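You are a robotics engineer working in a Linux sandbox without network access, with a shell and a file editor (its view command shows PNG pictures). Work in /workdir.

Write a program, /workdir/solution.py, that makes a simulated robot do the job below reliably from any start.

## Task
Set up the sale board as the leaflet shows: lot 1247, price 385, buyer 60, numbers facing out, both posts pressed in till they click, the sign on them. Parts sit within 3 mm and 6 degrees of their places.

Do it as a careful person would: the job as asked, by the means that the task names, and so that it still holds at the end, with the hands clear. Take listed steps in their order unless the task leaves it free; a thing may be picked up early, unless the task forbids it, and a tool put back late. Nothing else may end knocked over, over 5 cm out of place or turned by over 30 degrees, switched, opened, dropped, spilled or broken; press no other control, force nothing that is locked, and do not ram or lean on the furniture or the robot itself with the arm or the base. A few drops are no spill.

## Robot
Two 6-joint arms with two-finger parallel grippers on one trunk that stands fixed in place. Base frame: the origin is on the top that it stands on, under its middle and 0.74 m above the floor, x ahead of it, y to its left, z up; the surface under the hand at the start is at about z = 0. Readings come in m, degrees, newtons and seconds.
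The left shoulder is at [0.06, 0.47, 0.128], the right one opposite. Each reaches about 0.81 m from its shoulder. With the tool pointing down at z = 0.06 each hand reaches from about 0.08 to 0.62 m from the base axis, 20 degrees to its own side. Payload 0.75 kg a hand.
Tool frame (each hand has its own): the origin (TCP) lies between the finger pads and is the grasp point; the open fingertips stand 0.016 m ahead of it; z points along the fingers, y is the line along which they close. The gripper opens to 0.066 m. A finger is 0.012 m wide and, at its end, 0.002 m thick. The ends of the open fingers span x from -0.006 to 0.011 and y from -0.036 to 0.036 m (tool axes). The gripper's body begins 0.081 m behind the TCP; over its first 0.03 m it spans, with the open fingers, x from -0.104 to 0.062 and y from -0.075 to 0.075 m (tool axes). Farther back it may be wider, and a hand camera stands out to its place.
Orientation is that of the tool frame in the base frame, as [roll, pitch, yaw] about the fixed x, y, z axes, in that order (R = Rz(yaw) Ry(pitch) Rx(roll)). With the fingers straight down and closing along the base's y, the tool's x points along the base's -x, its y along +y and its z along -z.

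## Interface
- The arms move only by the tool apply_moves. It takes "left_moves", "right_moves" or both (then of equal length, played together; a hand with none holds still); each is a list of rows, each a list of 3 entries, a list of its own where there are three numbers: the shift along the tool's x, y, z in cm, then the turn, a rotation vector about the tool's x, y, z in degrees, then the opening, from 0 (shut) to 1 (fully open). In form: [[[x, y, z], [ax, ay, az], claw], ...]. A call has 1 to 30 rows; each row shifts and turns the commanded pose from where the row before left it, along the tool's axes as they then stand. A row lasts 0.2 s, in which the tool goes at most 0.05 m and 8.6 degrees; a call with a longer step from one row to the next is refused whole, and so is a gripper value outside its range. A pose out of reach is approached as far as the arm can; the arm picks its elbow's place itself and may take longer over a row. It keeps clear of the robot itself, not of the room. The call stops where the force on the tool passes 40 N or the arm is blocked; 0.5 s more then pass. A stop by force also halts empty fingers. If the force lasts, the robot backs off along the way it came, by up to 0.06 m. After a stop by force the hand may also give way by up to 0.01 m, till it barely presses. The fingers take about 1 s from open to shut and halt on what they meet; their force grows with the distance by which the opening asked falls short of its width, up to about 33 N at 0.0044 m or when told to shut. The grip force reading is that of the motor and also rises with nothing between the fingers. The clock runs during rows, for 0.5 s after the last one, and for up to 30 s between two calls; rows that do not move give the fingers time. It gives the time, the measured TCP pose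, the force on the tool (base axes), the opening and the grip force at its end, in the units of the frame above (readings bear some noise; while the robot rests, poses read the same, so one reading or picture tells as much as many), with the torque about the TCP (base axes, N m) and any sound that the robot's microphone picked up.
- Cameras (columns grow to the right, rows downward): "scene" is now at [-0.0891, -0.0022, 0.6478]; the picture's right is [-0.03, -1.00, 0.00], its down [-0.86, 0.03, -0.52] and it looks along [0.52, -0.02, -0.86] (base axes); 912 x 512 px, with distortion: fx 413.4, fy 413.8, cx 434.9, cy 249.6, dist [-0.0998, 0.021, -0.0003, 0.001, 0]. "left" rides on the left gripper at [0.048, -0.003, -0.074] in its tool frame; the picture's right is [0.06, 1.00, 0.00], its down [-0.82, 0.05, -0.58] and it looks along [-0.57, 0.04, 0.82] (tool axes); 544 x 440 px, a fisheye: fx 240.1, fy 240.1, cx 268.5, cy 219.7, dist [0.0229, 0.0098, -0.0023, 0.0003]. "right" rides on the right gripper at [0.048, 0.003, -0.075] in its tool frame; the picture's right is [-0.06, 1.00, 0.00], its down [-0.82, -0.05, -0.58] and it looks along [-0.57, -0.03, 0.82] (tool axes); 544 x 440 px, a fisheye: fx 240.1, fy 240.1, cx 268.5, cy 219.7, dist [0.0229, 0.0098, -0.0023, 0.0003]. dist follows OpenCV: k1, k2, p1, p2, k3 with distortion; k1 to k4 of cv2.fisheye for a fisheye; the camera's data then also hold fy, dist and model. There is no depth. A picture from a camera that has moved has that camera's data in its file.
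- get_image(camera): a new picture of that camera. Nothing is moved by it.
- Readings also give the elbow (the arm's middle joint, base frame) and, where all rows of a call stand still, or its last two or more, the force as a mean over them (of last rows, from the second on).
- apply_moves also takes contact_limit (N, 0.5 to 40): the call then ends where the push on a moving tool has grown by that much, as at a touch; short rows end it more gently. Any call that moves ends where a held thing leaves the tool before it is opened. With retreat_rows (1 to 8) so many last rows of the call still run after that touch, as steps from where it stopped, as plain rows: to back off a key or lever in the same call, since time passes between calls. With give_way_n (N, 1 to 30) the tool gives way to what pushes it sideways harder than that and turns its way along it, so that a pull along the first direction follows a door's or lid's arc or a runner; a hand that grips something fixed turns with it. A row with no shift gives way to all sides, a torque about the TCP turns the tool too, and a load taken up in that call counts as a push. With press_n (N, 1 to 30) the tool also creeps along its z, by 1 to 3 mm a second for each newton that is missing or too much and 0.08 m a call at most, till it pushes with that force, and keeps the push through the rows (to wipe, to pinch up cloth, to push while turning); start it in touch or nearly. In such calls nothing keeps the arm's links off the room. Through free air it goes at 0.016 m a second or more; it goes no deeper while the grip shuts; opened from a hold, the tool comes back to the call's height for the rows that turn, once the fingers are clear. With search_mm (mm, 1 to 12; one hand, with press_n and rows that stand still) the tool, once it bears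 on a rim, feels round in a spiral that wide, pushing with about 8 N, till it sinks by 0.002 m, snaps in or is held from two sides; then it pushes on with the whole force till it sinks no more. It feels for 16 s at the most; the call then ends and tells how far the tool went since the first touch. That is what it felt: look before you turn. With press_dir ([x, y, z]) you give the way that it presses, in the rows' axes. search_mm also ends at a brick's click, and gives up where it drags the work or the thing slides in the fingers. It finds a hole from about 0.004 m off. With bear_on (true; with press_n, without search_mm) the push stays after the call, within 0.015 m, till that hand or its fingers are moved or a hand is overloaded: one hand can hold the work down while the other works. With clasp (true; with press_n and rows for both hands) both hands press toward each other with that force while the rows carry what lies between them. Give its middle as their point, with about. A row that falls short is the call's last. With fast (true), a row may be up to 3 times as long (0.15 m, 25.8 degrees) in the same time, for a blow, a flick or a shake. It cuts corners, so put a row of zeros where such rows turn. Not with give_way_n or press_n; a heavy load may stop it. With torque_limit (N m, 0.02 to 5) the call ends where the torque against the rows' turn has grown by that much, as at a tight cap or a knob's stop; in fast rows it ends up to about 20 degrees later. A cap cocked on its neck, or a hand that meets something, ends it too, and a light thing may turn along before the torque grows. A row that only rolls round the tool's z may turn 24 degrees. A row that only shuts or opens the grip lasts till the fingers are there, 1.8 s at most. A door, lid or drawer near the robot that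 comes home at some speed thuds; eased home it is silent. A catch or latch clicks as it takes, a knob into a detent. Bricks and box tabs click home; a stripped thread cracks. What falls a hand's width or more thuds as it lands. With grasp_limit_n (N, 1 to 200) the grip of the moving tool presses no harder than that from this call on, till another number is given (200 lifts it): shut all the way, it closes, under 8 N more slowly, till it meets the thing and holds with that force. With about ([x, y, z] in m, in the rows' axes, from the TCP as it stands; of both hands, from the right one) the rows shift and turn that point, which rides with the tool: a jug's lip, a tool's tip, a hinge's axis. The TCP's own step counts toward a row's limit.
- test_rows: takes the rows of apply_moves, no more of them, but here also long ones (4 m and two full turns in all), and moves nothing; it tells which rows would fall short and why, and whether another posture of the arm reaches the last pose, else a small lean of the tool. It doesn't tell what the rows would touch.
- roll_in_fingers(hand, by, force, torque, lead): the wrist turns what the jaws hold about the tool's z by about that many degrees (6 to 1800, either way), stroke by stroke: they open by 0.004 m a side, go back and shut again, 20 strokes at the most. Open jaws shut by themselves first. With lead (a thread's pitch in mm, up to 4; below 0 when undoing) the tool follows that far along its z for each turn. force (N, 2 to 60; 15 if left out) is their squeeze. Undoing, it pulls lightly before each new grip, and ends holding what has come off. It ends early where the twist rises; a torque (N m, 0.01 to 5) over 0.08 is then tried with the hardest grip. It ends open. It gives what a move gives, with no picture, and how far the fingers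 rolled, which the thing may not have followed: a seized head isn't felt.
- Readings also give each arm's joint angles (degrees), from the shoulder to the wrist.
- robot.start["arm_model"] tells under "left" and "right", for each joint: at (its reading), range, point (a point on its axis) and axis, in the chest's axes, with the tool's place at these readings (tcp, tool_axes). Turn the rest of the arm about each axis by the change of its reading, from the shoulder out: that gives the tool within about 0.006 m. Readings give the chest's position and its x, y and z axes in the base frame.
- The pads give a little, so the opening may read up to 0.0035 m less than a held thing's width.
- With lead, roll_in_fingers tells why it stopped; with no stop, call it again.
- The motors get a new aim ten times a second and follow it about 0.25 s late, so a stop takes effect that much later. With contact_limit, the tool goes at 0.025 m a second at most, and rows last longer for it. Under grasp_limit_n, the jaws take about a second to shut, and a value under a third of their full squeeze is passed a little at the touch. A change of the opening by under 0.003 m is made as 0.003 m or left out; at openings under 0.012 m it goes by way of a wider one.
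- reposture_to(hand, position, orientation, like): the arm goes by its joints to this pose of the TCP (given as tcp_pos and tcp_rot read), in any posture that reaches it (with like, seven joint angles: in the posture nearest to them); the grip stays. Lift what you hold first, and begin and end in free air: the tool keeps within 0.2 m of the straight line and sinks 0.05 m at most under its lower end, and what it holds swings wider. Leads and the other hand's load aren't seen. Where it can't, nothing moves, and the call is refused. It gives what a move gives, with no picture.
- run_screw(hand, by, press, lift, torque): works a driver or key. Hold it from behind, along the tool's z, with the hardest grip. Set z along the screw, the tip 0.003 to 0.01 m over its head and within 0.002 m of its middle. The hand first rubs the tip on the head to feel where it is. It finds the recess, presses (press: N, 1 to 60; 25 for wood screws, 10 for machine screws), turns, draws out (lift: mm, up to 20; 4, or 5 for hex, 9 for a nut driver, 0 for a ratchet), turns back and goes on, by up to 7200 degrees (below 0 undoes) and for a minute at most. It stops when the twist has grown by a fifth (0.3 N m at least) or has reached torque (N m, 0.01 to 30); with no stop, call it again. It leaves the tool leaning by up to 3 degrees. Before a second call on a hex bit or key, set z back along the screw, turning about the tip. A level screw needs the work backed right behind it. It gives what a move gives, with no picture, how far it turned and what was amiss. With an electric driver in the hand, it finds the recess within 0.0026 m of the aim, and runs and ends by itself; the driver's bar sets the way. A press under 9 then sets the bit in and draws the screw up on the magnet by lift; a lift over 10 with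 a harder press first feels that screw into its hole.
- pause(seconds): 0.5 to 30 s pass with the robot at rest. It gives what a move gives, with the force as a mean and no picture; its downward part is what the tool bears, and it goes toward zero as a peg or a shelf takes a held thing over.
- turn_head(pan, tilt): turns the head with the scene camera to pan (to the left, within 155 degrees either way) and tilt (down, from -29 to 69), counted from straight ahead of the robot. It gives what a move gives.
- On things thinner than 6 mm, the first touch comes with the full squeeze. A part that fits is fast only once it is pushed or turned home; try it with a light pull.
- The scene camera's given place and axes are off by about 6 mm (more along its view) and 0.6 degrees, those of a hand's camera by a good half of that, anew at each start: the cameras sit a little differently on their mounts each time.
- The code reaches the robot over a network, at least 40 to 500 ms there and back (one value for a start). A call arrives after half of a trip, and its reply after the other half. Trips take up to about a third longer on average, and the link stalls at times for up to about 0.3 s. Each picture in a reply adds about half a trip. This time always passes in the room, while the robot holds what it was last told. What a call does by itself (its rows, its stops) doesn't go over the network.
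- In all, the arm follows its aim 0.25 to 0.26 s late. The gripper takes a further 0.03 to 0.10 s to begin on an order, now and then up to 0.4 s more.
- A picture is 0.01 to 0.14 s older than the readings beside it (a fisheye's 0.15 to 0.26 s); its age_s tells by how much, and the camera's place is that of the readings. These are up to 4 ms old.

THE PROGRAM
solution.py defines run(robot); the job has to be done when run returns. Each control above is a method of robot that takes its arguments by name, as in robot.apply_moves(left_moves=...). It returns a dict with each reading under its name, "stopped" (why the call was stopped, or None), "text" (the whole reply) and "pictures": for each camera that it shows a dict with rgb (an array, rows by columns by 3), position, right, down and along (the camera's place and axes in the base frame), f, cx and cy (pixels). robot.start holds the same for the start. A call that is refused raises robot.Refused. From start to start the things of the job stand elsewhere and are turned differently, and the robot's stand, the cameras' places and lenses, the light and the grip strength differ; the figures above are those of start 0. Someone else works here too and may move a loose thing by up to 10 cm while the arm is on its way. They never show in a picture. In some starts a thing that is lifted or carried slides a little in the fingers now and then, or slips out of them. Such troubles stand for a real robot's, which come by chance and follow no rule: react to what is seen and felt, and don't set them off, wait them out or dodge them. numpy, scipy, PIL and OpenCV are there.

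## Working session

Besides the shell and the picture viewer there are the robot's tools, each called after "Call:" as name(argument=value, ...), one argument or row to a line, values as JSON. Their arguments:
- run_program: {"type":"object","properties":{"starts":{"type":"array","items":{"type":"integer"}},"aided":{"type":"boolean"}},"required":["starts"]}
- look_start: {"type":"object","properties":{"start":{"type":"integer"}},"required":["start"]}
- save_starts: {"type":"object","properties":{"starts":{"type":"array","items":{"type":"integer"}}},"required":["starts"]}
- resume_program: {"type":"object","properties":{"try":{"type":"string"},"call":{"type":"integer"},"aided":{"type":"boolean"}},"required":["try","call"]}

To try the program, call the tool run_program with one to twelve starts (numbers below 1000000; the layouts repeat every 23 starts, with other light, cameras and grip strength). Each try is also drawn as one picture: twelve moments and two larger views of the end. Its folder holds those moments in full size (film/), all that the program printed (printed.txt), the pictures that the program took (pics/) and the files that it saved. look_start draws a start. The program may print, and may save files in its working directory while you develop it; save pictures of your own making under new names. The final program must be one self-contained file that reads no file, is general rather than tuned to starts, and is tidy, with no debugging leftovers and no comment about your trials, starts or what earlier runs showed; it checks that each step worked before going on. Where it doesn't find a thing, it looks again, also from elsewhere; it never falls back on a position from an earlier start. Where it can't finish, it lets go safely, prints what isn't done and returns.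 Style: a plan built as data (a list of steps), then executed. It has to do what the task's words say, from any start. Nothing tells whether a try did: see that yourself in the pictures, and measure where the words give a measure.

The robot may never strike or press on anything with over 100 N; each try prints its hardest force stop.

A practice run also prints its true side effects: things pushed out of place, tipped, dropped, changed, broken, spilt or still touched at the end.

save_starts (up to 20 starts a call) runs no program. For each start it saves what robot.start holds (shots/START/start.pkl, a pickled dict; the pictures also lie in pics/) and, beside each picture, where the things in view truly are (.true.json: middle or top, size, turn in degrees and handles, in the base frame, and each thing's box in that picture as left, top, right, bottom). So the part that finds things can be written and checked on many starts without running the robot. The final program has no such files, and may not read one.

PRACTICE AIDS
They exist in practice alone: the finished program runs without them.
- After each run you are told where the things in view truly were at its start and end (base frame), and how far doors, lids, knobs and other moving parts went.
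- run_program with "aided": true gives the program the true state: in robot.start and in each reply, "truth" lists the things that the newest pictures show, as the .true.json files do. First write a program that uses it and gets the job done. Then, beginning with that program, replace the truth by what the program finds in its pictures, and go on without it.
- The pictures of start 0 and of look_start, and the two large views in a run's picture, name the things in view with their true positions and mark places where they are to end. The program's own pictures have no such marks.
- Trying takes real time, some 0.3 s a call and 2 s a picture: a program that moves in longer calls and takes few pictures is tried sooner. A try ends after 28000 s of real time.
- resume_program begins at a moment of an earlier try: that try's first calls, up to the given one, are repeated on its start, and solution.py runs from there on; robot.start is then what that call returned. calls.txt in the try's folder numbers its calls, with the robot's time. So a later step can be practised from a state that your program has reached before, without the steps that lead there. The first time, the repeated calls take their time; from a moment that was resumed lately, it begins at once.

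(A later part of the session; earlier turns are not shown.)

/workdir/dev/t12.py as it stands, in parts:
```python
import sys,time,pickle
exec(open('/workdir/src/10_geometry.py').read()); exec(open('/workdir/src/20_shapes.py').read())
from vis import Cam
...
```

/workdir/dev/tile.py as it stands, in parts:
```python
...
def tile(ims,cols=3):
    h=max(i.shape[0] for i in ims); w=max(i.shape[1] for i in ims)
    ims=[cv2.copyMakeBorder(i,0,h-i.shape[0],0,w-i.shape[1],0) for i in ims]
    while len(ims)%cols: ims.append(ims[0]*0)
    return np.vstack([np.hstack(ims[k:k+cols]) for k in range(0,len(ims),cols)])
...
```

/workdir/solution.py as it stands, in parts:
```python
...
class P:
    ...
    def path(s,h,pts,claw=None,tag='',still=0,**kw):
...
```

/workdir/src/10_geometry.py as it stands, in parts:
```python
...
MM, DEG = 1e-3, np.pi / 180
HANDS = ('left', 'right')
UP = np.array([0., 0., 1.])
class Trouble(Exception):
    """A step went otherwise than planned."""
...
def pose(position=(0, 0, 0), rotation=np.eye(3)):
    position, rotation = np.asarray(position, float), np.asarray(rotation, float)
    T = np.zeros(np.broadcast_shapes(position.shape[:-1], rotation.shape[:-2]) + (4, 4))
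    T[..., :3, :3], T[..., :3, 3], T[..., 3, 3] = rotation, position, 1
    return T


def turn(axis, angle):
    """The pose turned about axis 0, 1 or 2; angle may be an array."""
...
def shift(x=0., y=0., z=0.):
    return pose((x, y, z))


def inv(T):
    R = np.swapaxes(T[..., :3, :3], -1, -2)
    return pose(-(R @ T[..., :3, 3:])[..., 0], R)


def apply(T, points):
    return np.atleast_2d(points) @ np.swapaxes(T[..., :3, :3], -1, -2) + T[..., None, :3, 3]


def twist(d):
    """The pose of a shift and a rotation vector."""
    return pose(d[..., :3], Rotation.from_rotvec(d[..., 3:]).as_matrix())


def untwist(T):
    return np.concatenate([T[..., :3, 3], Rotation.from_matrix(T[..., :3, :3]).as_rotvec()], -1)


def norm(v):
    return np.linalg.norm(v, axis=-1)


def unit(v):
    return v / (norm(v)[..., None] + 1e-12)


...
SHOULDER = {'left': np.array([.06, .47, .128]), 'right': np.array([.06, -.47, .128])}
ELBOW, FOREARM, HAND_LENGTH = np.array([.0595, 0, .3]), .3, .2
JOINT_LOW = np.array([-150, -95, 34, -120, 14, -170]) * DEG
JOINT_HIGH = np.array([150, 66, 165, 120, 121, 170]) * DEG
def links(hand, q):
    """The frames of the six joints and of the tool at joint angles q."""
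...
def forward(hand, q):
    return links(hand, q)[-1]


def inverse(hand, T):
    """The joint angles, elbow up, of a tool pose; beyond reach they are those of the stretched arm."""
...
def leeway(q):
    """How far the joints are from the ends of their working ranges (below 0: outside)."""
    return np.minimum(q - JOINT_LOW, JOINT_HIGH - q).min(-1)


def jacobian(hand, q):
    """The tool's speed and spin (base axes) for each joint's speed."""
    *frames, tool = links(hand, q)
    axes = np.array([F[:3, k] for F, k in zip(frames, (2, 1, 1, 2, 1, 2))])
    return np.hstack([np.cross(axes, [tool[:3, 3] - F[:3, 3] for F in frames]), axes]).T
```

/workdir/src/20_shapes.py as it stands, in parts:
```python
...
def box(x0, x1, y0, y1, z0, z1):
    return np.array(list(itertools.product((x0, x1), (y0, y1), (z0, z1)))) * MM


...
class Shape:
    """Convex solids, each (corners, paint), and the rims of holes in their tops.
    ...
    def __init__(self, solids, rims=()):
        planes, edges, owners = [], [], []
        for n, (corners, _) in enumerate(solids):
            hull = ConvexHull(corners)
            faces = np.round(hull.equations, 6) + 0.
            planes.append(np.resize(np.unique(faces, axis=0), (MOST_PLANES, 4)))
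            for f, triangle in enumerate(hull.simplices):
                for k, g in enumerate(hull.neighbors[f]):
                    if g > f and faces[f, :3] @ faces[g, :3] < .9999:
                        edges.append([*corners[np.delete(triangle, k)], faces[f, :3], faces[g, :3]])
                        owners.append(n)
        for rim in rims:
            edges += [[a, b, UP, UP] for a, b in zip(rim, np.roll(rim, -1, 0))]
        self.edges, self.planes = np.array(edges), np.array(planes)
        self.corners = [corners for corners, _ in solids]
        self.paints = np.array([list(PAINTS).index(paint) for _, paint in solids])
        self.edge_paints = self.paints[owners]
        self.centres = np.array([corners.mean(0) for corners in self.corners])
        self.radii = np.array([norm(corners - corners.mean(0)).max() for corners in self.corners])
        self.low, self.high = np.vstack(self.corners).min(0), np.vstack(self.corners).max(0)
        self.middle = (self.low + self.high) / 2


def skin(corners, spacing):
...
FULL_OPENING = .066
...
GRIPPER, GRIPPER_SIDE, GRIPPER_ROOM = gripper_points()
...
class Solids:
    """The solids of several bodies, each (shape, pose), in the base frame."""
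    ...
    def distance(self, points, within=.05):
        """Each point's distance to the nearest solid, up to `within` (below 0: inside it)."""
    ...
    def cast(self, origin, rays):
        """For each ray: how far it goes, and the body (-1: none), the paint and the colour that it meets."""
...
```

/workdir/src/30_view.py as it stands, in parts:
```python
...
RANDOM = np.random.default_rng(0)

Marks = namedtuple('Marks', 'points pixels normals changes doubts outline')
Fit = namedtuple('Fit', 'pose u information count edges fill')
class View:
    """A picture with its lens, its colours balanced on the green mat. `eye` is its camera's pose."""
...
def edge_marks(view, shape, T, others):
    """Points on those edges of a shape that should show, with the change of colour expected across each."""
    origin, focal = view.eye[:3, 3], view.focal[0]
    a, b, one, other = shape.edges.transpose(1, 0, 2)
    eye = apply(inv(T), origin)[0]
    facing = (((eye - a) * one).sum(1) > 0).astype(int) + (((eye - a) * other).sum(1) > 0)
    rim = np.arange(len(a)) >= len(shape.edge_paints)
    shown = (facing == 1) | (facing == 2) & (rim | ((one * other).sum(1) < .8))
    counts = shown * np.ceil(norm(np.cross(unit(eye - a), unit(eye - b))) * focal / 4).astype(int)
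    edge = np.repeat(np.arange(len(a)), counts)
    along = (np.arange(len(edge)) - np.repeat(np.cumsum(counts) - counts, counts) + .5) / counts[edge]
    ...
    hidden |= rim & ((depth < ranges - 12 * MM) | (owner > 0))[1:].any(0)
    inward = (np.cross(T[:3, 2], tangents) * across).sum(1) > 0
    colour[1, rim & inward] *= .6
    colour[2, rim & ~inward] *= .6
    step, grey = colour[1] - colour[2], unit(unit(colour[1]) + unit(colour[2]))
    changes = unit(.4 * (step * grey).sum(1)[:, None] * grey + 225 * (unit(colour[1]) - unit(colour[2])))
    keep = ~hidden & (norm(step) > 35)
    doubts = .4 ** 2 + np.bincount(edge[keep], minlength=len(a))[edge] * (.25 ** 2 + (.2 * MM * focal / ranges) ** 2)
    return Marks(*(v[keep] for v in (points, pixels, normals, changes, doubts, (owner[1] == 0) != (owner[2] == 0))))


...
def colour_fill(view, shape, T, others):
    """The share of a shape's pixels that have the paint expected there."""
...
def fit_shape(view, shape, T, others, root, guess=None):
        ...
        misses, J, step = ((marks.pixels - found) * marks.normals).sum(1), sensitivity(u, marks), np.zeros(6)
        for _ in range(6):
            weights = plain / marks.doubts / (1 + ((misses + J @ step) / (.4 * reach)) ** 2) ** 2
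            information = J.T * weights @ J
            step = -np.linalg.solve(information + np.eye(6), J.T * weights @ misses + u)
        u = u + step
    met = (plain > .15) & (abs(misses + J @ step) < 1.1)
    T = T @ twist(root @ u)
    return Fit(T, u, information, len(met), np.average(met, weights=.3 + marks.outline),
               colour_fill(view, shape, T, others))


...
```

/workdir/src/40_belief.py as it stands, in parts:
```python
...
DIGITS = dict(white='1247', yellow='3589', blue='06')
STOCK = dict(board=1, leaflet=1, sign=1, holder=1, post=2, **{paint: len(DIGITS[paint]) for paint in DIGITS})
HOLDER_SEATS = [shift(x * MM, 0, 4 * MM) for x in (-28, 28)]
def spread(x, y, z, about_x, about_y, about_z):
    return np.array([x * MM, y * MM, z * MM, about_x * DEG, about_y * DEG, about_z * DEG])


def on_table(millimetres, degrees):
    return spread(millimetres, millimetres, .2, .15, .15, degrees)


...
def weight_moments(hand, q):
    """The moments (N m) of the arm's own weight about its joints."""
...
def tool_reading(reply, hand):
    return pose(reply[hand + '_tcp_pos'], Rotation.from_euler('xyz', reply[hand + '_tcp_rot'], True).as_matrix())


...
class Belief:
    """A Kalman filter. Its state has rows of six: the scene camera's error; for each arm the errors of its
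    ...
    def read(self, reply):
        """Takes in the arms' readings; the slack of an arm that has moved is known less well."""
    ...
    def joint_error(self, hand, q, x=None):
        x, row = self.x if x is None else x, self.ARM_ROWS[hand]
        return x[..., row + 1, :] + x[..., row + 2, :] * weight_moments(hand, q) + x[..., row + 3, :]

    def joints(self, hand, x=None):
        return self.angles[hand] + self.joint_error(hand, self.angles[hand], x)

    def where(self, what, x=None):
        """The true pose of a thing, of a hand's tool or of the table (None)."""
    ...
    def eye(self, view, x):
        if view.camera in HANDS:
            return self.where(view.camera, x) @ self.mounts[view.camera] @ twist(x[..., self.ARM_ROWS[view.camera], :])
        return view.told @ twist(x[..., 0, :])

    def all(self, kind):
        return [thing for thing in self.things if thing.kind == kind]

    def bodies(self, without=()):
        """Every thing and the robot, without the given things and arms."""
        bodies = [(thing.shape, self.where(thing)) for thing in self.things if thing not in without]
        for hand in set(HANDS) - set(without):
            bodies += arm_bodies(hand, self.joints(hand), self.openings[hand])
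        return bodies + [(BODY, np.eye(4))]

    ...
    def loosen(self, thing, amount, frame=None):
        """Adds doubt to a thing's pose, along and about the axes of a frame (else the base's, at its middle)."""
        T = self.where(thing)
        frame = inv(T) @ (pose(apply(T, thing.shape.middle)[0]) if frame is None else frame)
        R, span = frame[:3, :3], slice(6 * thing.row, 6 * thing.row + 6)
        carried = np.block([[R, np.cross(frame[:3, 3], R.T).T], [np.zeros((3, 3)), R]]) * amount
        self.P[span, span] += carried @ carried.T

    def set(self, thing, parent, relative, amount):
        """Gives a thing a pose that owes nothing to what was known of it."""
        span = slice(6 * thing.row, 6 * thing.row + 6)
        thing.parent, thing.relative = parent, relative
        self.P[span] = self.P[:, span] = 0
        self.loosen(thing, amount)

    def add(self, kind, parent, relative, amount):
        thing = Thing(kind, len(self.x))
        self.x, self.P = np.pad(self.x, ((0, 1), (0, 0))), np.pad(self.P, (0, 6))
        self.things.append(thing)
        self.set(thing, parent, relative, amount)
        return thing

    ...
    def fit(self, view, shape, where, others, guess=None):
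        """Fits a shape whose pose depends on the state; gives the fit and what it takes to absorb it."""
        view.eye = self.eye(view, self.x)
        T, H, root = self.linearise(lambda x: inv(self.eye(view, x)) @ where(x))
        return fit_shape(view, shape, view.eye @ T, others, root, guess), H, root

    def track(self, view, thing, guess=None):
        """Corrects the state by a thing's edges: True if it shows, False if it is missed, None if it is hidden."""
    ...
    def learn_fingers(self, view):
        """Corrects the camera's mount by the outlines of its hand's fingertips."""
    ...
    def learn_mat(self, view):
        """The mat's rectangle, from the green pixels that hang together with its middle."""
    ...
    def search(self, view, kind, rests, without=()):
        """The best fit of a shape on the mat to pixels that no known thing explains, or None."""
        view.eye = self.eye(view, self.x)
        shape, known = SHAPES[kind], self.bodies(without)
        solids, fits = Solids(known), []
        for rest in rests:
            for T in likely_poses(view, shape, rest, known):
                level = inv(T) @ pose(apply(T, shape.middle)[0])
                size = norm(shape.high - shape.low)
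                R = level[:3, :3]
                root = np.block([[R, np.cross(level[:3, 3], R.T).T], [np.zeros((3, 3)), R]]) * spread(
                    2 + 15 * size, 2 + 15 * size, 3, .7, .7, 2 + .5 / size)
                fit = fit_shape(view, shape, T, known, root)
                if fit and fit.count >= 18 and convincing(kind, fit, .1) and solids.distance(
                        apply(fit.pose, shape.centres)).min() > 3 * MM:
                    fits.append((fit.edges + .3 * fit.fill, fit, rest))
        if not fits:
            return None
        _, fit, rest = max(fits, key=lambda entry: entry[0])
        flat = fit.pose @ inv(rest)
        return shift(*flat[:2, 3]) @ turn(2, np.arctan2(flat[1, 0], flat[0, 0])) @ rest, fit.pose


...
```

View /workdir/dev/v.png

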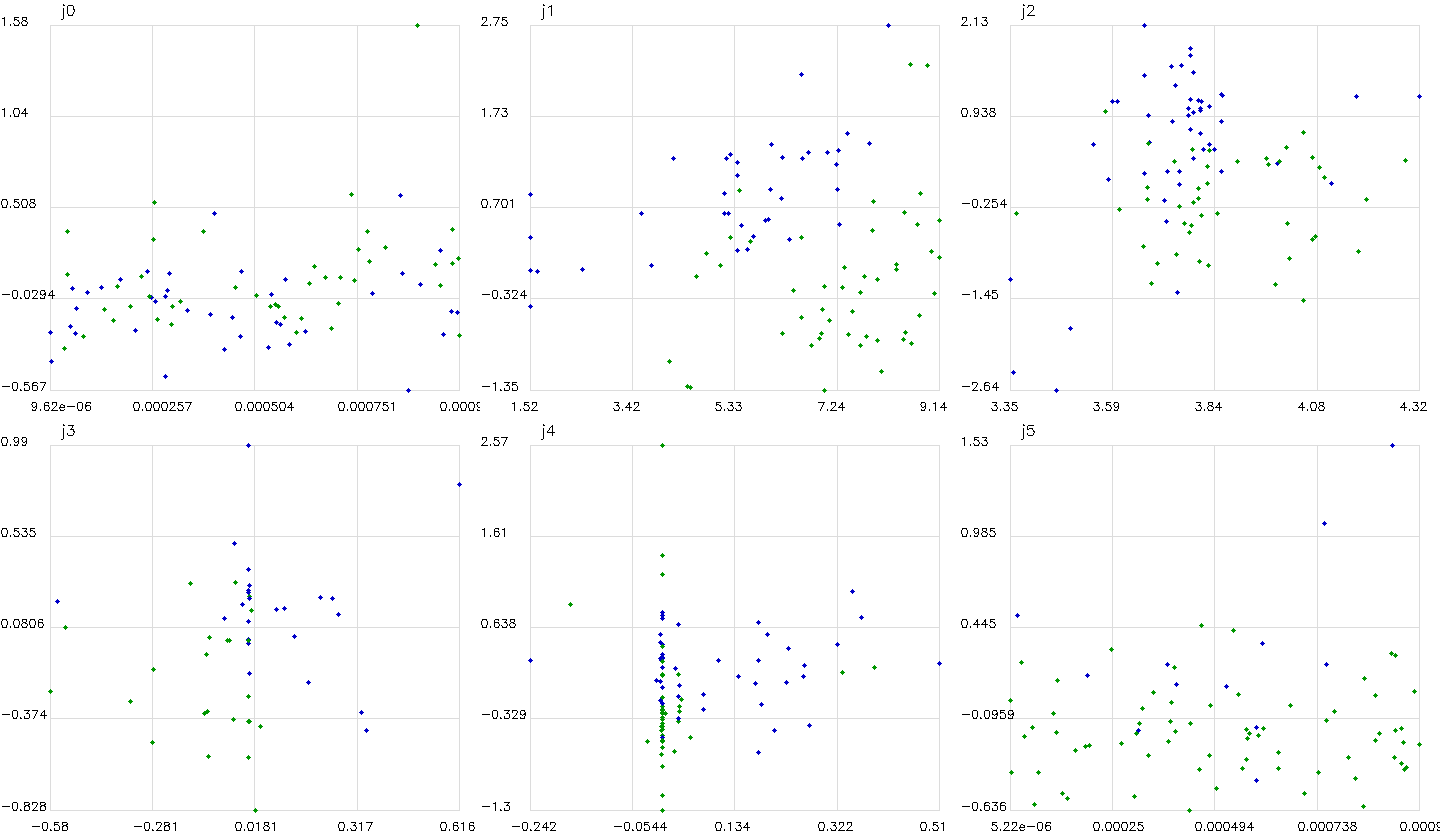

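```bash
cd /workdir; python - <<'E'
s=open('src/20_shapes.py').read()
s=s.replace('''        self.middle = (self.low + self.high) / 2
''','''        self.middle = (self.low + self.high) / 2
        self.outline = np.vstack([np.linspace(a, b, 2 + int(norm(b - a) / .012)) for a, b, _, _ in self.edges])
''')
open('src/20_shapes.py','w').write(s)
s=open('src/10_geometry.py').read()
s=s.replace('''def norm(v):''','''def carry(T):
    """The matrix that takes a small twist in the frame T to the same motion in T's parent frame."""
    R = T[:3, :3]
    return np.block([[R, np.cross(T[:3, 3], R.T).T], [np.zeros((3, 3)), R]])


def norm(v):''')
open('src/10_geometry.py','w').write(s)
s=open('src/30_view.py').read()
s=s.replace("'points pixels normals changes doubts outline'","'points pixels normals changes doubts shares'")
s=s.replace('''    return Marks(*(v[keep] for v in (points, pixels, normals, changes, doubts, (owner[1] == 0) != (owner[2] == 0))))
''','''    shares = (1 - unit(b - a)[edge] ** 2) * np.where((owner[1] == 0) != (owner[2] == 0), 1, .4)[:, None]
    return Marks(*(v[keep] for v in (points, pixels, normals, changes, doubts, shares)))
''')
s=s.replace('''    """Points on those edges of a shape that should show, with the change of colour expected across each."""
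''','''    """Points on those edges of a shape that should show, each with the change of colour expected across it,
    the variance of its place and its share in fixing the shape along each of the shape's axes."""
''')
s=s.replace('''    return Fit(T, u, information, len(met), np.average(met, weights=.3 + marks.outline),
               colour_fill(view, shape, T, others))''','''    edges = ((met @ marks.shares + 3 * met.mean()) / (marks.shares.sum(0) + 3)).min()
    return Fit(T, u, information, len(met), edges, colour_fill(view, shape, T, others))''')
open('src/30_view.py','w').write(s)
s=open('src/40_belief.py').read()
s=s.replace('''        T = self.where(thing)
        frame = inv(T) @ (pose(apply(T, thing.shape.middle)[0]) if frame is None else frame)
        R, span = frame[:3, :3], slice(6 * thing.row, 6 * thing.row + 6)
        carried = np.block([[R, np.cross(frame[:3, 3], R.T).T], [np.zeros((3, 3)), R]]) * amount
        self.P[span, span] += carried @ carried.T
''','''        T, span = self.where(thing), slice(6 * thing.row, 6 * thing.row + 6)
        root = carry(inv(T) @ (pose(apply(T, thing.shape.middle)[0]) if frame is None else frame)) * amount
        self.P[span, span] += root @ root.T
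''')
s=s.replace('''                level = inv(T) @ pose(apply(T, shape.middle)[0])
                size = norm(shape.high - shape.low)
                R = level[:3, :3]
                root = np.block([[R, np.cross(level[:3, 3], R.T).T], [np.zeros((3, 3)), R]]) * spread(
                    2 + 15 * size, 2 + 15 * size, 3, .7, .7, 2 + .5 / size)
''','''                size = norm(shape.high - shape.low)
                root = carry(inv(T) @ pose(apply(T, shape.middle)[0])) * spread(
                    2 + 15 * size, 2 + 15 * size, 3, .7, .7, 2 + .5 / size)
''')
open('src/40_belief.py','w').write(s)
E
cat > src/60_paths.py <<'E'
# ---------------------------------------------------------------- paths

DOWN = turn(1, np.pi)
PARKED = {hand: inverse(hand, pose(SHOULDER[hand] + (.19, 0, .18)) @ DOWN) for hand in HANDS}
ARM_POINTS = [(1, np.outer([.7, 1], ELBOW)), (2, np.outer(np.linspace(.05, .3, 6), UP))]
ARM_RADIUS, TRAVEL_ROOM = 48 * MM, 20 * MM
EFFORT = np.array([.45, .45, .35, .2, .25, .12])


class Room:
    """All that one arm has to keep clear of, but for the given things; what the hand holds goes with it."""

    def __init__(self, belief, hand, without=(), extra=()):
        held = [thing for thing in belief.things if thing.parent == hand]
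        (_, right, _), (far, left, _) = belief.mat.min(0) / MM, belief.mat.max(0) / MM
        walls = Shape([(box(-500, 1000, -1000, 1000, -100, 0), 'mat'), (box(far, far + 200, -900, 900, 0, 900), 'mat'),
                       (box(-400, far, right - 200, right, 0, 900), 'mat'),
                       (box(200, far, left + 80, left + 300, 0, 280), 'mat')])
        self.hand = hand
        self.solids = Solids(belief.bodies([hand, *held, *without]) + [(walls, np.eye(4)), *extra])
        self.load = np.vstack([np.zeros((0, 3))] + [apply(thing.relative, thing.shape.outline) for thing in held])

    def clearance(self, q, opening, loaded=True):
        """The least room that the arm has at each of the joint angles q."""
        frames, load = links(self.hand, np.atleast_2d(q)), self.load[:len(self.load) * loaded]
        hand = np.vstack([GRIPPER + np.outer(GRIPPER_SIDE * opening / 2, (0, 1, 0)), load])
        arm = np.concatenate([apply(frames[k], points) for k, points in ARM_POINTS], 1)
        room = self.solids.distance(apply(frames[-1], hand), .04) - np.pad(GRIPPER_ROOM, (0, len(load)))
        return np.minimum(room.min(1), self.solids.distance(arm, .08).min(1) - ARM_RADIUS)

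    def route(self, start, goal, opening):
        """The shortest free way, as joint angles, among those over raised and drawn-in postures."""
        ends = np.array([start, goal])
        at_ends, known = self.clearance(ends, opening), {}
        postures = [[end] + self.ways_out(end) for end in ends]

        def free(a, b):
            key = a.tobytes() + b.tobytes()
            if key not in known:
                q = np.linspace(a, b, 3 + int(norm((b - a) * EFFORT) / .012))
                needed = np.minimum((at_ends + .15 * norm((q[:, None] - ends) * EFFORT)).min(1), TRAVEL_ROOM)
                known[key] = (self.clearance(q, opening) > needed - 2 * MM).all()
            return known[key]

        ways = [[start, a, b, goal] for a in postures[0] for b in postures[1]]
        ways += [[start, a, c, d, b, goal] for a in postures[0][1:4] for b in postures[1][1:4]
                 for c in postures[0][-3:] for d in postures[1][-3:]]
        ways = [[q for q, after in zip(way, way[1:] + [None]) if q is not after] for way in ways]
        for way in sorted(ways, key=lambda way: norm(np.diff(way, axis=0) * EFFORT).sum() + .02 * len(way)):
            if all(free(a, b) for a, b in zip(way, way[1:])):
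                return way[1:]
        return None

    def ways_out(self, q):
        T = forward(self.hand, q)
        moved = [shift(z=.03) @ T, T @ shift(z=-.04), shift(z=.07) @ T, shift(z=.12) @ T, shift(z=.19) @ T]
        ways = [inverse(self.hand, T) for T in moved] + [q - np.array([0, lean, 0, 0, 0, 0]) * DEG for lean in (14, 30)]
        ways += [np.r_[q[0], np.array(posture) * DEG, q[5]] for posture in ((-12, 85, 0, 100), (-38, 112, 0, 100))]
        return list(np.clip(ways, np.minimum(JOINT_LOW, q), np.maximum(JOINT_HIGH, q)))


def stations(belief, hands, spots, normals, close):
    """Hands and joint angles, the best first, from which a camera sees spots that face along the normals.
    A spot counts in full when it is seen as large as from straight ahead at the distance `close`."""
    ranked = []
    for hand in hands:
        near = spots[RANDOM.integers(len(spots), size=12000)] * (1, 1, 0)
        places = near + RANDOM.uniform((-1, -1, 0), (1, 1, 1), near.shape) * (close, close, .21) + .12 * UP
        leans = twist(RANDOM.normal(size=(len(near), 6)) * (0, 0, 0, .4, .4, 0))
        q = inverse(hand, pose(places) @ leans @ turn(2, RANDOM.uniform(-np.pi, np.pi, len(near))) @ DOWN)
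        q = q[(leeway(q) > 5 * DEG) & (abs(q[:, 3]) < 60 * DEG)]
        eyes = forward(hand, q) @ belief.mounts[hand]
        seen, toward = unit(apply(inv(eyes), spots)), eyes[:, None, :3, 3] - spots
        merits = np.clip((unit(toward) * normals).sum(-1) * close / norm(toward), 0, 1)
        merits *= (seen[..., 1] < -.17) & (seen[..., 2] > .68)
        merits /= 1 + .3 * norm((q - belief.joints(hand)) * EFFORT)[:, None]
        room, order = Room(belief, hand), np.argsort(-merits.sum(1))[:150]
        for k in order[room.clearance(q[order], FULL_OPENING) > 24 * MM][:40] if len(q) else ():
            unhidden = room.solids.cast(eyes[k, :3, 3], -unit(toward[k]))[0] > norm(toward[k]) - 3 * MM
            ranked.append((merits[k] @ unhidden, hand, q[k]))
    return [(hand, q) for merit, hand, q in sorted(ranked, key=lambda entry: -entry[0]) if merit > 0]
E
cat > src/70_arms.py <<'E'
# ---------------------------------------------------------------- moving

STIFFNESS = np.array([60, 255, 225, 90, 150, 10])
FAST, BRISK, SLOW = .045, .015, .006


class Arms:
    """Moves the hands through true poses, making up for the joints' errors and for their friction."""

    def __init__(self, robot, belief):
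        self.robot, self.belief, self.reply = robot, belief, robot.start
        self.orders = {hand: None for hand in HANDS}
        self.claws = {hand: 1. for hand in HANDS}
        self.trims = {hand: np.zeros((2, 6)) for hand in HANDS}
        self.rising = {hand: np.zeros(6, bool) for hand in HANDS}
        self.unsure = set(HANDS)

    def take_in(self, reply):
        self.reply = reply
        self.belief.read(reply)
        return reply

    def lag(self, hand, q, rising):
        """By how much each joint comes to rest beyond its order, after it has risen or fallen."""
        weight = weight_moments(hand, q)[1]
        usual = np.where(rising, [-.12, .04 * weight, 0, -.22, -.22, -.22], [.12, .24 * weight, .7, .22, .22, .22])
        return usual * DEG + self.trims[hand][rising.astype(int), np.arange(6)]

    def settle(self, hand):
        """In free air: makes the order known again after a call that changed it."""
        if hand in self.unsure:
            q = self.belief.angles[hand]
            T = forward(hand, q - self.lag(hand, q, np.ones(6, bool)) / 2 - self.lag(hand, q, np.zeros(6, bool)) / 2)
            self.take_in(self.robot.reposture_to(
                hand=hand, position=T[:3, 3].tolist(), like=self.reply[hand + '_joint angles'],
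                orientation=Rotation.from_matrix(T[:3, :3]).as_euler('xyz', True).tolist()))
            self.orders[hand] = T
            self.unsure.discard(hand)

    def rows(self, hand, orders):
        rows, T = [], self.orders[hand]
        for target in orders:
            step = untwist(inv(T) @ target)
            step = np.r_[np.round(step[:3] * 100, 2), np.round(step[3:] / DEG, 1)] + 0.
            T = T @ twist(step * np.repeat([.01, DEG], 3))
            rows.append(([step[:3].tolist(), step[3:].tolist(), self.claws[hand]], T))
        return rows

    def send(self, hand, orders, **options):
        """Plays the orders; gives the last reply. A stop or a pose out of reach ends them early."""
        rows = self.rows(hand, orders)
        for first in range(0, len(rows), 30):
            moves, reached = zip(*rows[first:first + 30])
            reply = self.take_in(self.robot.apply_moves(**{hand + '_moves': list(moves)}, **options))
            self.orders[hand] = reached[-1]
            if reply['stopped'] or 'press_n' in options or any('out of reach' in key for key in reply):
                self.orders[hand] = tool_reading(reply, hand)
                self.unsure.add(hand)
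                break
        return self.reply

    def orders_for(self, hand, way, stride, push=np.zeros(3)):
        """The orders that lead through true joint angles; where a joint turns back, its play is taken up first."""
        here, order, rising = self.belief.angles[hand], inverse(hand, self.orders[hand]), self.rising[hand].copy()
        orders, lag = [], here - order
        for n, q in enumerate(way):
            there = q - self.belief.joint_error(hand, q - self.belief.joint_error(hand, q))
            moving = abs(there - here) > .06 * DEG
            rising = np.where(moving, there > here, rising)
            taken_up = np.where(moving, self.lag(hand, here, rising), lag)
            stops = [here - lag - .8 * (taken_up - lag)] if abs(taken_up - lag).max() > .5 * DEG else []
            lag = np.where(moving, self.lag(hand, there, rising), lag)
            strain = jacobian(hand, q)[:3].T @ push / STIFFNESS * (n + 1) / len(way)
            for stop, longest in zip(stops + [there - lag + strain], [FAST] * len(stops) + [stride]):
                probe = forward(hand, np.linspace(order, stop, 9))
                steps = untwist(inv(probe[:-1]) @ probe[1:]) * 8
                count = np.ceil(max(norm(steps[:, :3]).max() / longest, norm(steps[:, 3:]).max() / (8 * DEG), 1))
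                orders += list(forward(hand, np.linspace(order, stop, int(count) + 1)[1:]))
                order = stop
            here = there
        return orders, rising

    def follow(self, hand, way, stride, free=True, push=np.zeros(3), **options):
        """Goes through true joint angles and rests. In free air it learns how the joints lag."""
        orders, rising = self.orders_for(hand, way, stride, push)
        before = self.belief.angles[hand]
        reply = self.send(hand, orders + orders[-1:], **options)
        q, self.rising[hand] = self.belief.angles[hand], rising
        if free and hand not in self.unsure and stride < FAST:
            miss = q - inverse(hand, self.orders[hand]) - self.lag(hand, q, rising)
            moved = np.where(rising, q - before, before - q) > .3 * DEG
            self.trims[hand][rising.astype(int), np.arange(6)] += .25 * moved * np.clip(miss, -DEG, DEG)
        return reply

    def line(self, hand, T, stride=SLOW, **options):
        """Takes the tool straight to a true pose."""
        start = self.belief.where(hand)
        step = untwist(inv(start) @ T)
        shares = np.linspace(0, 1, 2 + int(norm(step[:3]) / max(stride, .012)))[1:]
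        return self.follow(hand, inverse(hand, start @ twist(np.outer(shares, step))), stride, **options)

    def open_to(self, hand, opening):
        self.claws[hand] = round(min(opening / FULL_OPENING, 1.), 3)
        return self.send(hand, [self.orders[hand]])

    def travel(self, hand, q, opening=None):
        """Takes a free way to true joint angles; an empty hand opens or shuts to `opening` on the way."""
        self.settle(hand)
        widest = max(self.belief.openings[hand], opening or 0)
        way = Room(self.belief, hand).route(self.belief.joints(hand), q, widest)
        if way is None:
            raise Trouble(f'no free way for the {hand} hand')
        if opening is not None:
            self.claws[hand] = round(min(opening / FULL_OPENING, 1.), 3)
        reply = self.follow(hand, way, FAST)
        if reply['stopped']:
            raise Trouble(f'the {hand} hand was stopped on its way: {reply["stopped"]}')

    def park(self, hand):
        if norm((self.belief.joints(hand) - PARKED[hand]) * EFFORT) > .02:
            self.travel(hand, PARKED[hand])

    def draw_in(self, hand):
        """Parks a hand before anything is known of the table: first up and in, then round."""
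        self.settle(hand)
        q = self.belief.joints(hand)
        self.follow(hand, [np.r_[q[0], PARKED[hand][1:]], PARKED[hand]], FAST)
E
cat > dev/hook.py <<'E'


# ================= development hook (not in the final program) =================
import pickle as _pickle, time as _time, traceback as _traceback
_LOG = []
_STATE = {}


class _Logged:
    def __init__(self, robot):
        self._robot, self.start, self.Refused = robot, self._strip(robot.start), robot.Refused
        self._note('start', {}, robot.start)

    def _strip(self, reply):
        return {k: v for k, v in reply.items() if k != 'truth'}

    def _note(self, name, kw, reply):
        r = dict(reply) if isinstance(reply, dict) else reply
        if isinstance(r, dict) and r.get('pictures'):
            r['pictures'] = {c: {k: (cv2.imencode('.png', v)[1] if k == 'rgb' else v) for k, v in p.items()} for c, p in r['pictures'].items()}
        _LOG.append((name, kw, r))
        _STATE['n'] = len(_LOG) - 1
        if isinstance(r, dict):
            _STATE['t'] = r.get('t', _STATE.get('t'))
            if 'truth' in r: _STATE['truth'] = r['truth']

    def __getattr__(self, name):
        def call(**kw):
            try:
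                reply = getattr(self._robot, name)(**kw)
            except self.Refused as e:
                self._note(name, kw, 'REFUSED ' + str(e)); print('   [%d] REFUSED' % _STATE['n'], name, e)
                raise
            self._note(name, kw, reply)
            odd = {k: v for k, v in reply.items() if v and (k in ('stopped', 'heard') or 'reach' in k)}
            if odd: print('   [%d]' % _STATE['n'], name, odd)
            if len(_LOG) % 40 == 0: _pickle.dump(_LOG, open('log.pkl', 'wb'))
            return self._strip(reply)
        return call


def note(*a):
    print('   [%s t=%s]' % (_STATE.get('n'), _STATE.get('t')), *a)


_run = run


def run(robot):
    np.set_printoptions(precision=2, suppress=True, linewidth=200)
    t0 = _time.process_time()
    try:
        _run(_Logged(robot))
    except Exception:
        print(_traceback.format_exc())
    finally:
        print('calls', len(_LOG), 'pictures', sum(1 for e in _LOG if e[0] == 'get_image'), 't', _STATE.get('t'), 'cpu %.0f' % (_time.process_time() - t0))
        _pickle.dump(_LOG, open('log.pkl', 'wb'))
E
cat > dev/build.py <<'E'
"""build.py [final] [probe file]: lines ending in '#dev' are dropped in the final program"""
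import glob,sys,re
parts=[open(f).read().strip('\n') for f in sorted(glob.glob('/workdir/src/*.py'))]
s='\n\n\n'.join(parts)+'\n'
if 'final' in sys.argv: s=''.join(l for l in s.splitlines(True) if not l.rstrip().endswith('#dev'))
else:
    for f in sys.argv[1:]: s+='\n\n'+open(f).read()
    s+=open('/workdir/dev/hook.py').read()
open('/workdir/solution.py','w').write(s); compile(s,'solution.py','exec'); print(len(s.splitlines()),'lines')
E
cat > dev/p_survey.py <<'E'
def run(robot):
    B=Belief(robot.start); A=Arms(robot,B)
    for h in HANDS: A.draw_in(h)
    def look(cam):
        v=View(cam,robot.get_image(camera=cam)['pictures'][cam],B.balances,B.mat); txt=[]
        if B.mat is None: B.learn_mat(v)
        if cam in HANDS and cam not in done: B.learn_fingers(v); done.add(cam)
        for t in list(B.things):
            r=B.track(v,t)
            if r is not None: txt.append('%s%s %d %.2f %.2f'%('' if r else '!!',t.kind,t.fit.count,t.fit.edges,t.fit.fill))
        for kind in STOCK:
            while kind!='post' and len(B.all(kind))<STOCK[kind]:
                T=B.search(v,kind,[np.eye(4)])
                if T is None: break
                t=B.add(kind,None,T[0],on_table(25,15)); r=B.track(v,t,T[1])
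                txt.append('+%s%s %d %.2f %.2f'%('' if r else '!!',t.kind,t.fit.count,t.fit.edges,t.fit.fill))
                if kind=='holder':
                    for S in HOLDER_SEATS: B.add('post',t,S,spread(.5,.5,.5,.7,.7,.1))
        note(cam,'; '.join(txt))
    done=set(); look('scene')
    if not B.all('leaflet'): B.add('leaflet',None,shift(B.mat.max(0)[0]-.13,-.38)@turn(2,-90*DEG),on_table(25,5))
    T=B.where(B.all('board')[0]); spots=apply(T,np.array([[x,y,z] for x in(-150,0,150) for y,z in((-80,22),(-20,60),(90,98))])*MM)
    for h in HANDS:
        S=stations(B,[h],spots,np.tile(UP,(9,1)),.25)
        if S: A.travel(h,S[0][1]); look(h)
        blocks=[t for t in B.things if t.kind in DIGITS and (B.where(t)[1,3]>0)==(h=='left')]
        for k in RANDOM.permutation(len(blocks))[:4]:
            t=blocks[k]; T=B.where(t); side=1 if RANDOM.random()<.5 else -1
            S=stations(B,[h],apply(T,np.array([[0,0,56],[0,9,30],[0,-9,30]])*MM),np.array([UP,T[:3,1],-T[:3,1]]),.07)
            if S: A.travel(h,S[0][1]); look(h)
        A.park(h)
    look('scene')
E
python dev/build.py dev/p_survey.py
cat > dev/fake.py <<'E'
"""a robot that only moves (perfectly) and shows the start's scene picture"""
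import pickle,sys,numpy as np
sys.path.insert(0,'/workdir'); import solution as S
from scipy.spatial.transform import Rotation
class Fake:
    class Refused(Exception): pass
    def __init__(s,i): s.start=pickle.load(open(f'/workdir/shots/{i}/start.pkl','rb')); s.T={h:S.tool_reading(s.start,h) for h in S.HANDS}; s.w={h:.066 for h in S.HANDS}; s.t=0
    def reply(s):
        r=dict(s.start,pictures={},t=round(s.t,1))
        for h in S.HANDS: r[h+'_tcp_pos']=s.T[h][:3,3]; r[h+'_tcp_rot']=Rotation.from_matrix(s.T[h][:3,:3]).as_euler('xyz',True); r[h+'_gripper_width']=s.w[h]
        return r
    def reposture_to(s,hand,position,orientation,like): s.T[hand]=S.pose(position,Rotation.from_euler('xyz',orientation,True).as_matrix()); return s.reply()
    def apply_moves(s,**kw):
        for h in S.HANDS:
            for p,r,c in kw.get(h+'_moves',[]):
                assert np.linalg.norm(p)<=5 and np.linalg.norm(r)<=8.6,(p,r)
                s.T[h]=s.T[h]@S.twist(np.r_[np.array(p)/100,np.radians(r)]); s.w[h]=c*.066; s.t+=.2
        s.t+=.5; return s.reply()
    def get_image(s,camera): return dict(pictures={camera:s.start['pictures'][camera]},stopped=None)
if __name__=='__main__': S.run(Fake(int(sys.argv[1])))
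E
cd /tmp && python /workdir/dev/fake.py 0 | cut -c1-200
```

```text
1056 lines
Traceback (most recent call last):
  File "/workdir/solution.py", line 1051, in run
    _run(_Logged(robot))
    ~~~~^^^^^^^^^^^^^^^^
  File "/workdir/solution.py", line 969, in run
    for h in HANDS: A.draw_in(h)
                    ~~~~~~~~~^^^
  File "/workdir/solution.py", line 962, in draw_in
    self.settle(hand)
    ~~~~~~~~~~~^^^^^^
  File "/workdir/solution.py", line 871, in settle
    self.take_in(self.robot.reposture_to(
                 ~~~~~~~~~~~~~~~~~~~~~~~^
  File "/workdir/solution.py", line 1033, in call
    odd = {k: v for k, v in reply.items() if v and (k in ('stopped', 'heard') or 'reach' in k)}
                                             ^
ValueError: The truth value of an array with more than one element is ambiguous. Use a.any() or a.all()

calls 2 pictures 0 t 0 cpu 0
```

```bash
cd /workdir; sed -i "s/if v and (k in ('stopped', 'heard') or 'reach' in k)}/if (k in ('stopped', 'heard') or 'reach' in k) and v}/" dev/hook.py; python dev/build.py dev/p_survey.py; cd /tmp && python /workdir/dev/fake.py 0 | cut -c1-200
```

```text
1056 lines
   [5 t=4.0] scene +board 709 0.98 0.94; +sign 119 0.96 0.44; +holder 50 0.94 0.89; +white 37 1.00 0.99; +white 32 0.89 1.00; +white 23 1.00 1.00; +white 36 0.93 0.95; +yellow 38 0.94 1.00; +yellow 39
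   [7 t=10.1] left !!board 621 0.05 0.01; !!white 19 0.00 1.00; !!yellow 42 0.06 0.00; !!yellow 30 0.04 0.00; !!blue 17 0.25 0.00; !!leaflet 28 0.01 0.97
   [9 t=13.0] left !!board 96 0.09 0.03; !!white 39 0.50 0.00; !!yellow 60 0.10 0.00; !!yellow 36 0.26 0.01; !!blue 69 0.12 0.00
   [11 t=14.9] left !!board 235 0.03 0.19; !!post 31 0.48 0.00; !!white 18 0.21 0.00; !!white 21 0.21 0.02; !!yellow 17 0.00 0.00; !!yellow 99 0.03 0.03; !!blue 73 0.06 0.00
   [13 t=17.2] left !!board 264 0.07 0.01; !!white 42 0.11 0.00; !!yellow 56 0.09 0.10; !!yellow 18 0.38 0.19; !!yellow 88 0.04 0.05; !!blue 26 0.00 0.00
   [16 t=24.4] left !!white 71 0.27 0.95
   [19 t=33.6] right !!board 433 0.08 0.01; white 29 0.57 0.99; !!white 28 0.20 0.01; !!white 35 0.33 0.15; !!white 29 0.00 0.00; !!yellow 39 0.09 0.00; !!yellow 39 0.32 0.00; !!yellow 29 0.10 0.00; !
   [22 t=42.0] right !!holder 80 0.02 0.00; !!post 55 0.24 0.00; !!post 44 0.13 0.00; !!white 79 0.08 0.00; !!yellow 38 0.00 0.00; !!leaflet 33 0.03 0.01
   [24 t=44.9] right !!blue 86 0.10 0.00
   [26 t=48.6] right !!white 67 0.08 0.02; !!leaflet 70 0.14 0.65
   [28 t=52.7] right !!board 730 0.08 0.13; !!sign 46 0.22 0.00; !!white 19 0.14 0.19; !!yellow 74 0.24 0.01; !!yellow 36 0.25 0.03
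   [30 t=57.2] scene board 709 0.97 0.94; sign 119 1.00 0.39; holder 46 0.94 0.99; post 35 0.81 0.86; !!post 35 0.42 0.87; white 37 1.00 1.00; white 32 0.91 0.99; white 23 1.00 1.00; white 36 0.93 0.9
calls 31 pictures 12 t 57.2 cpu 12
```

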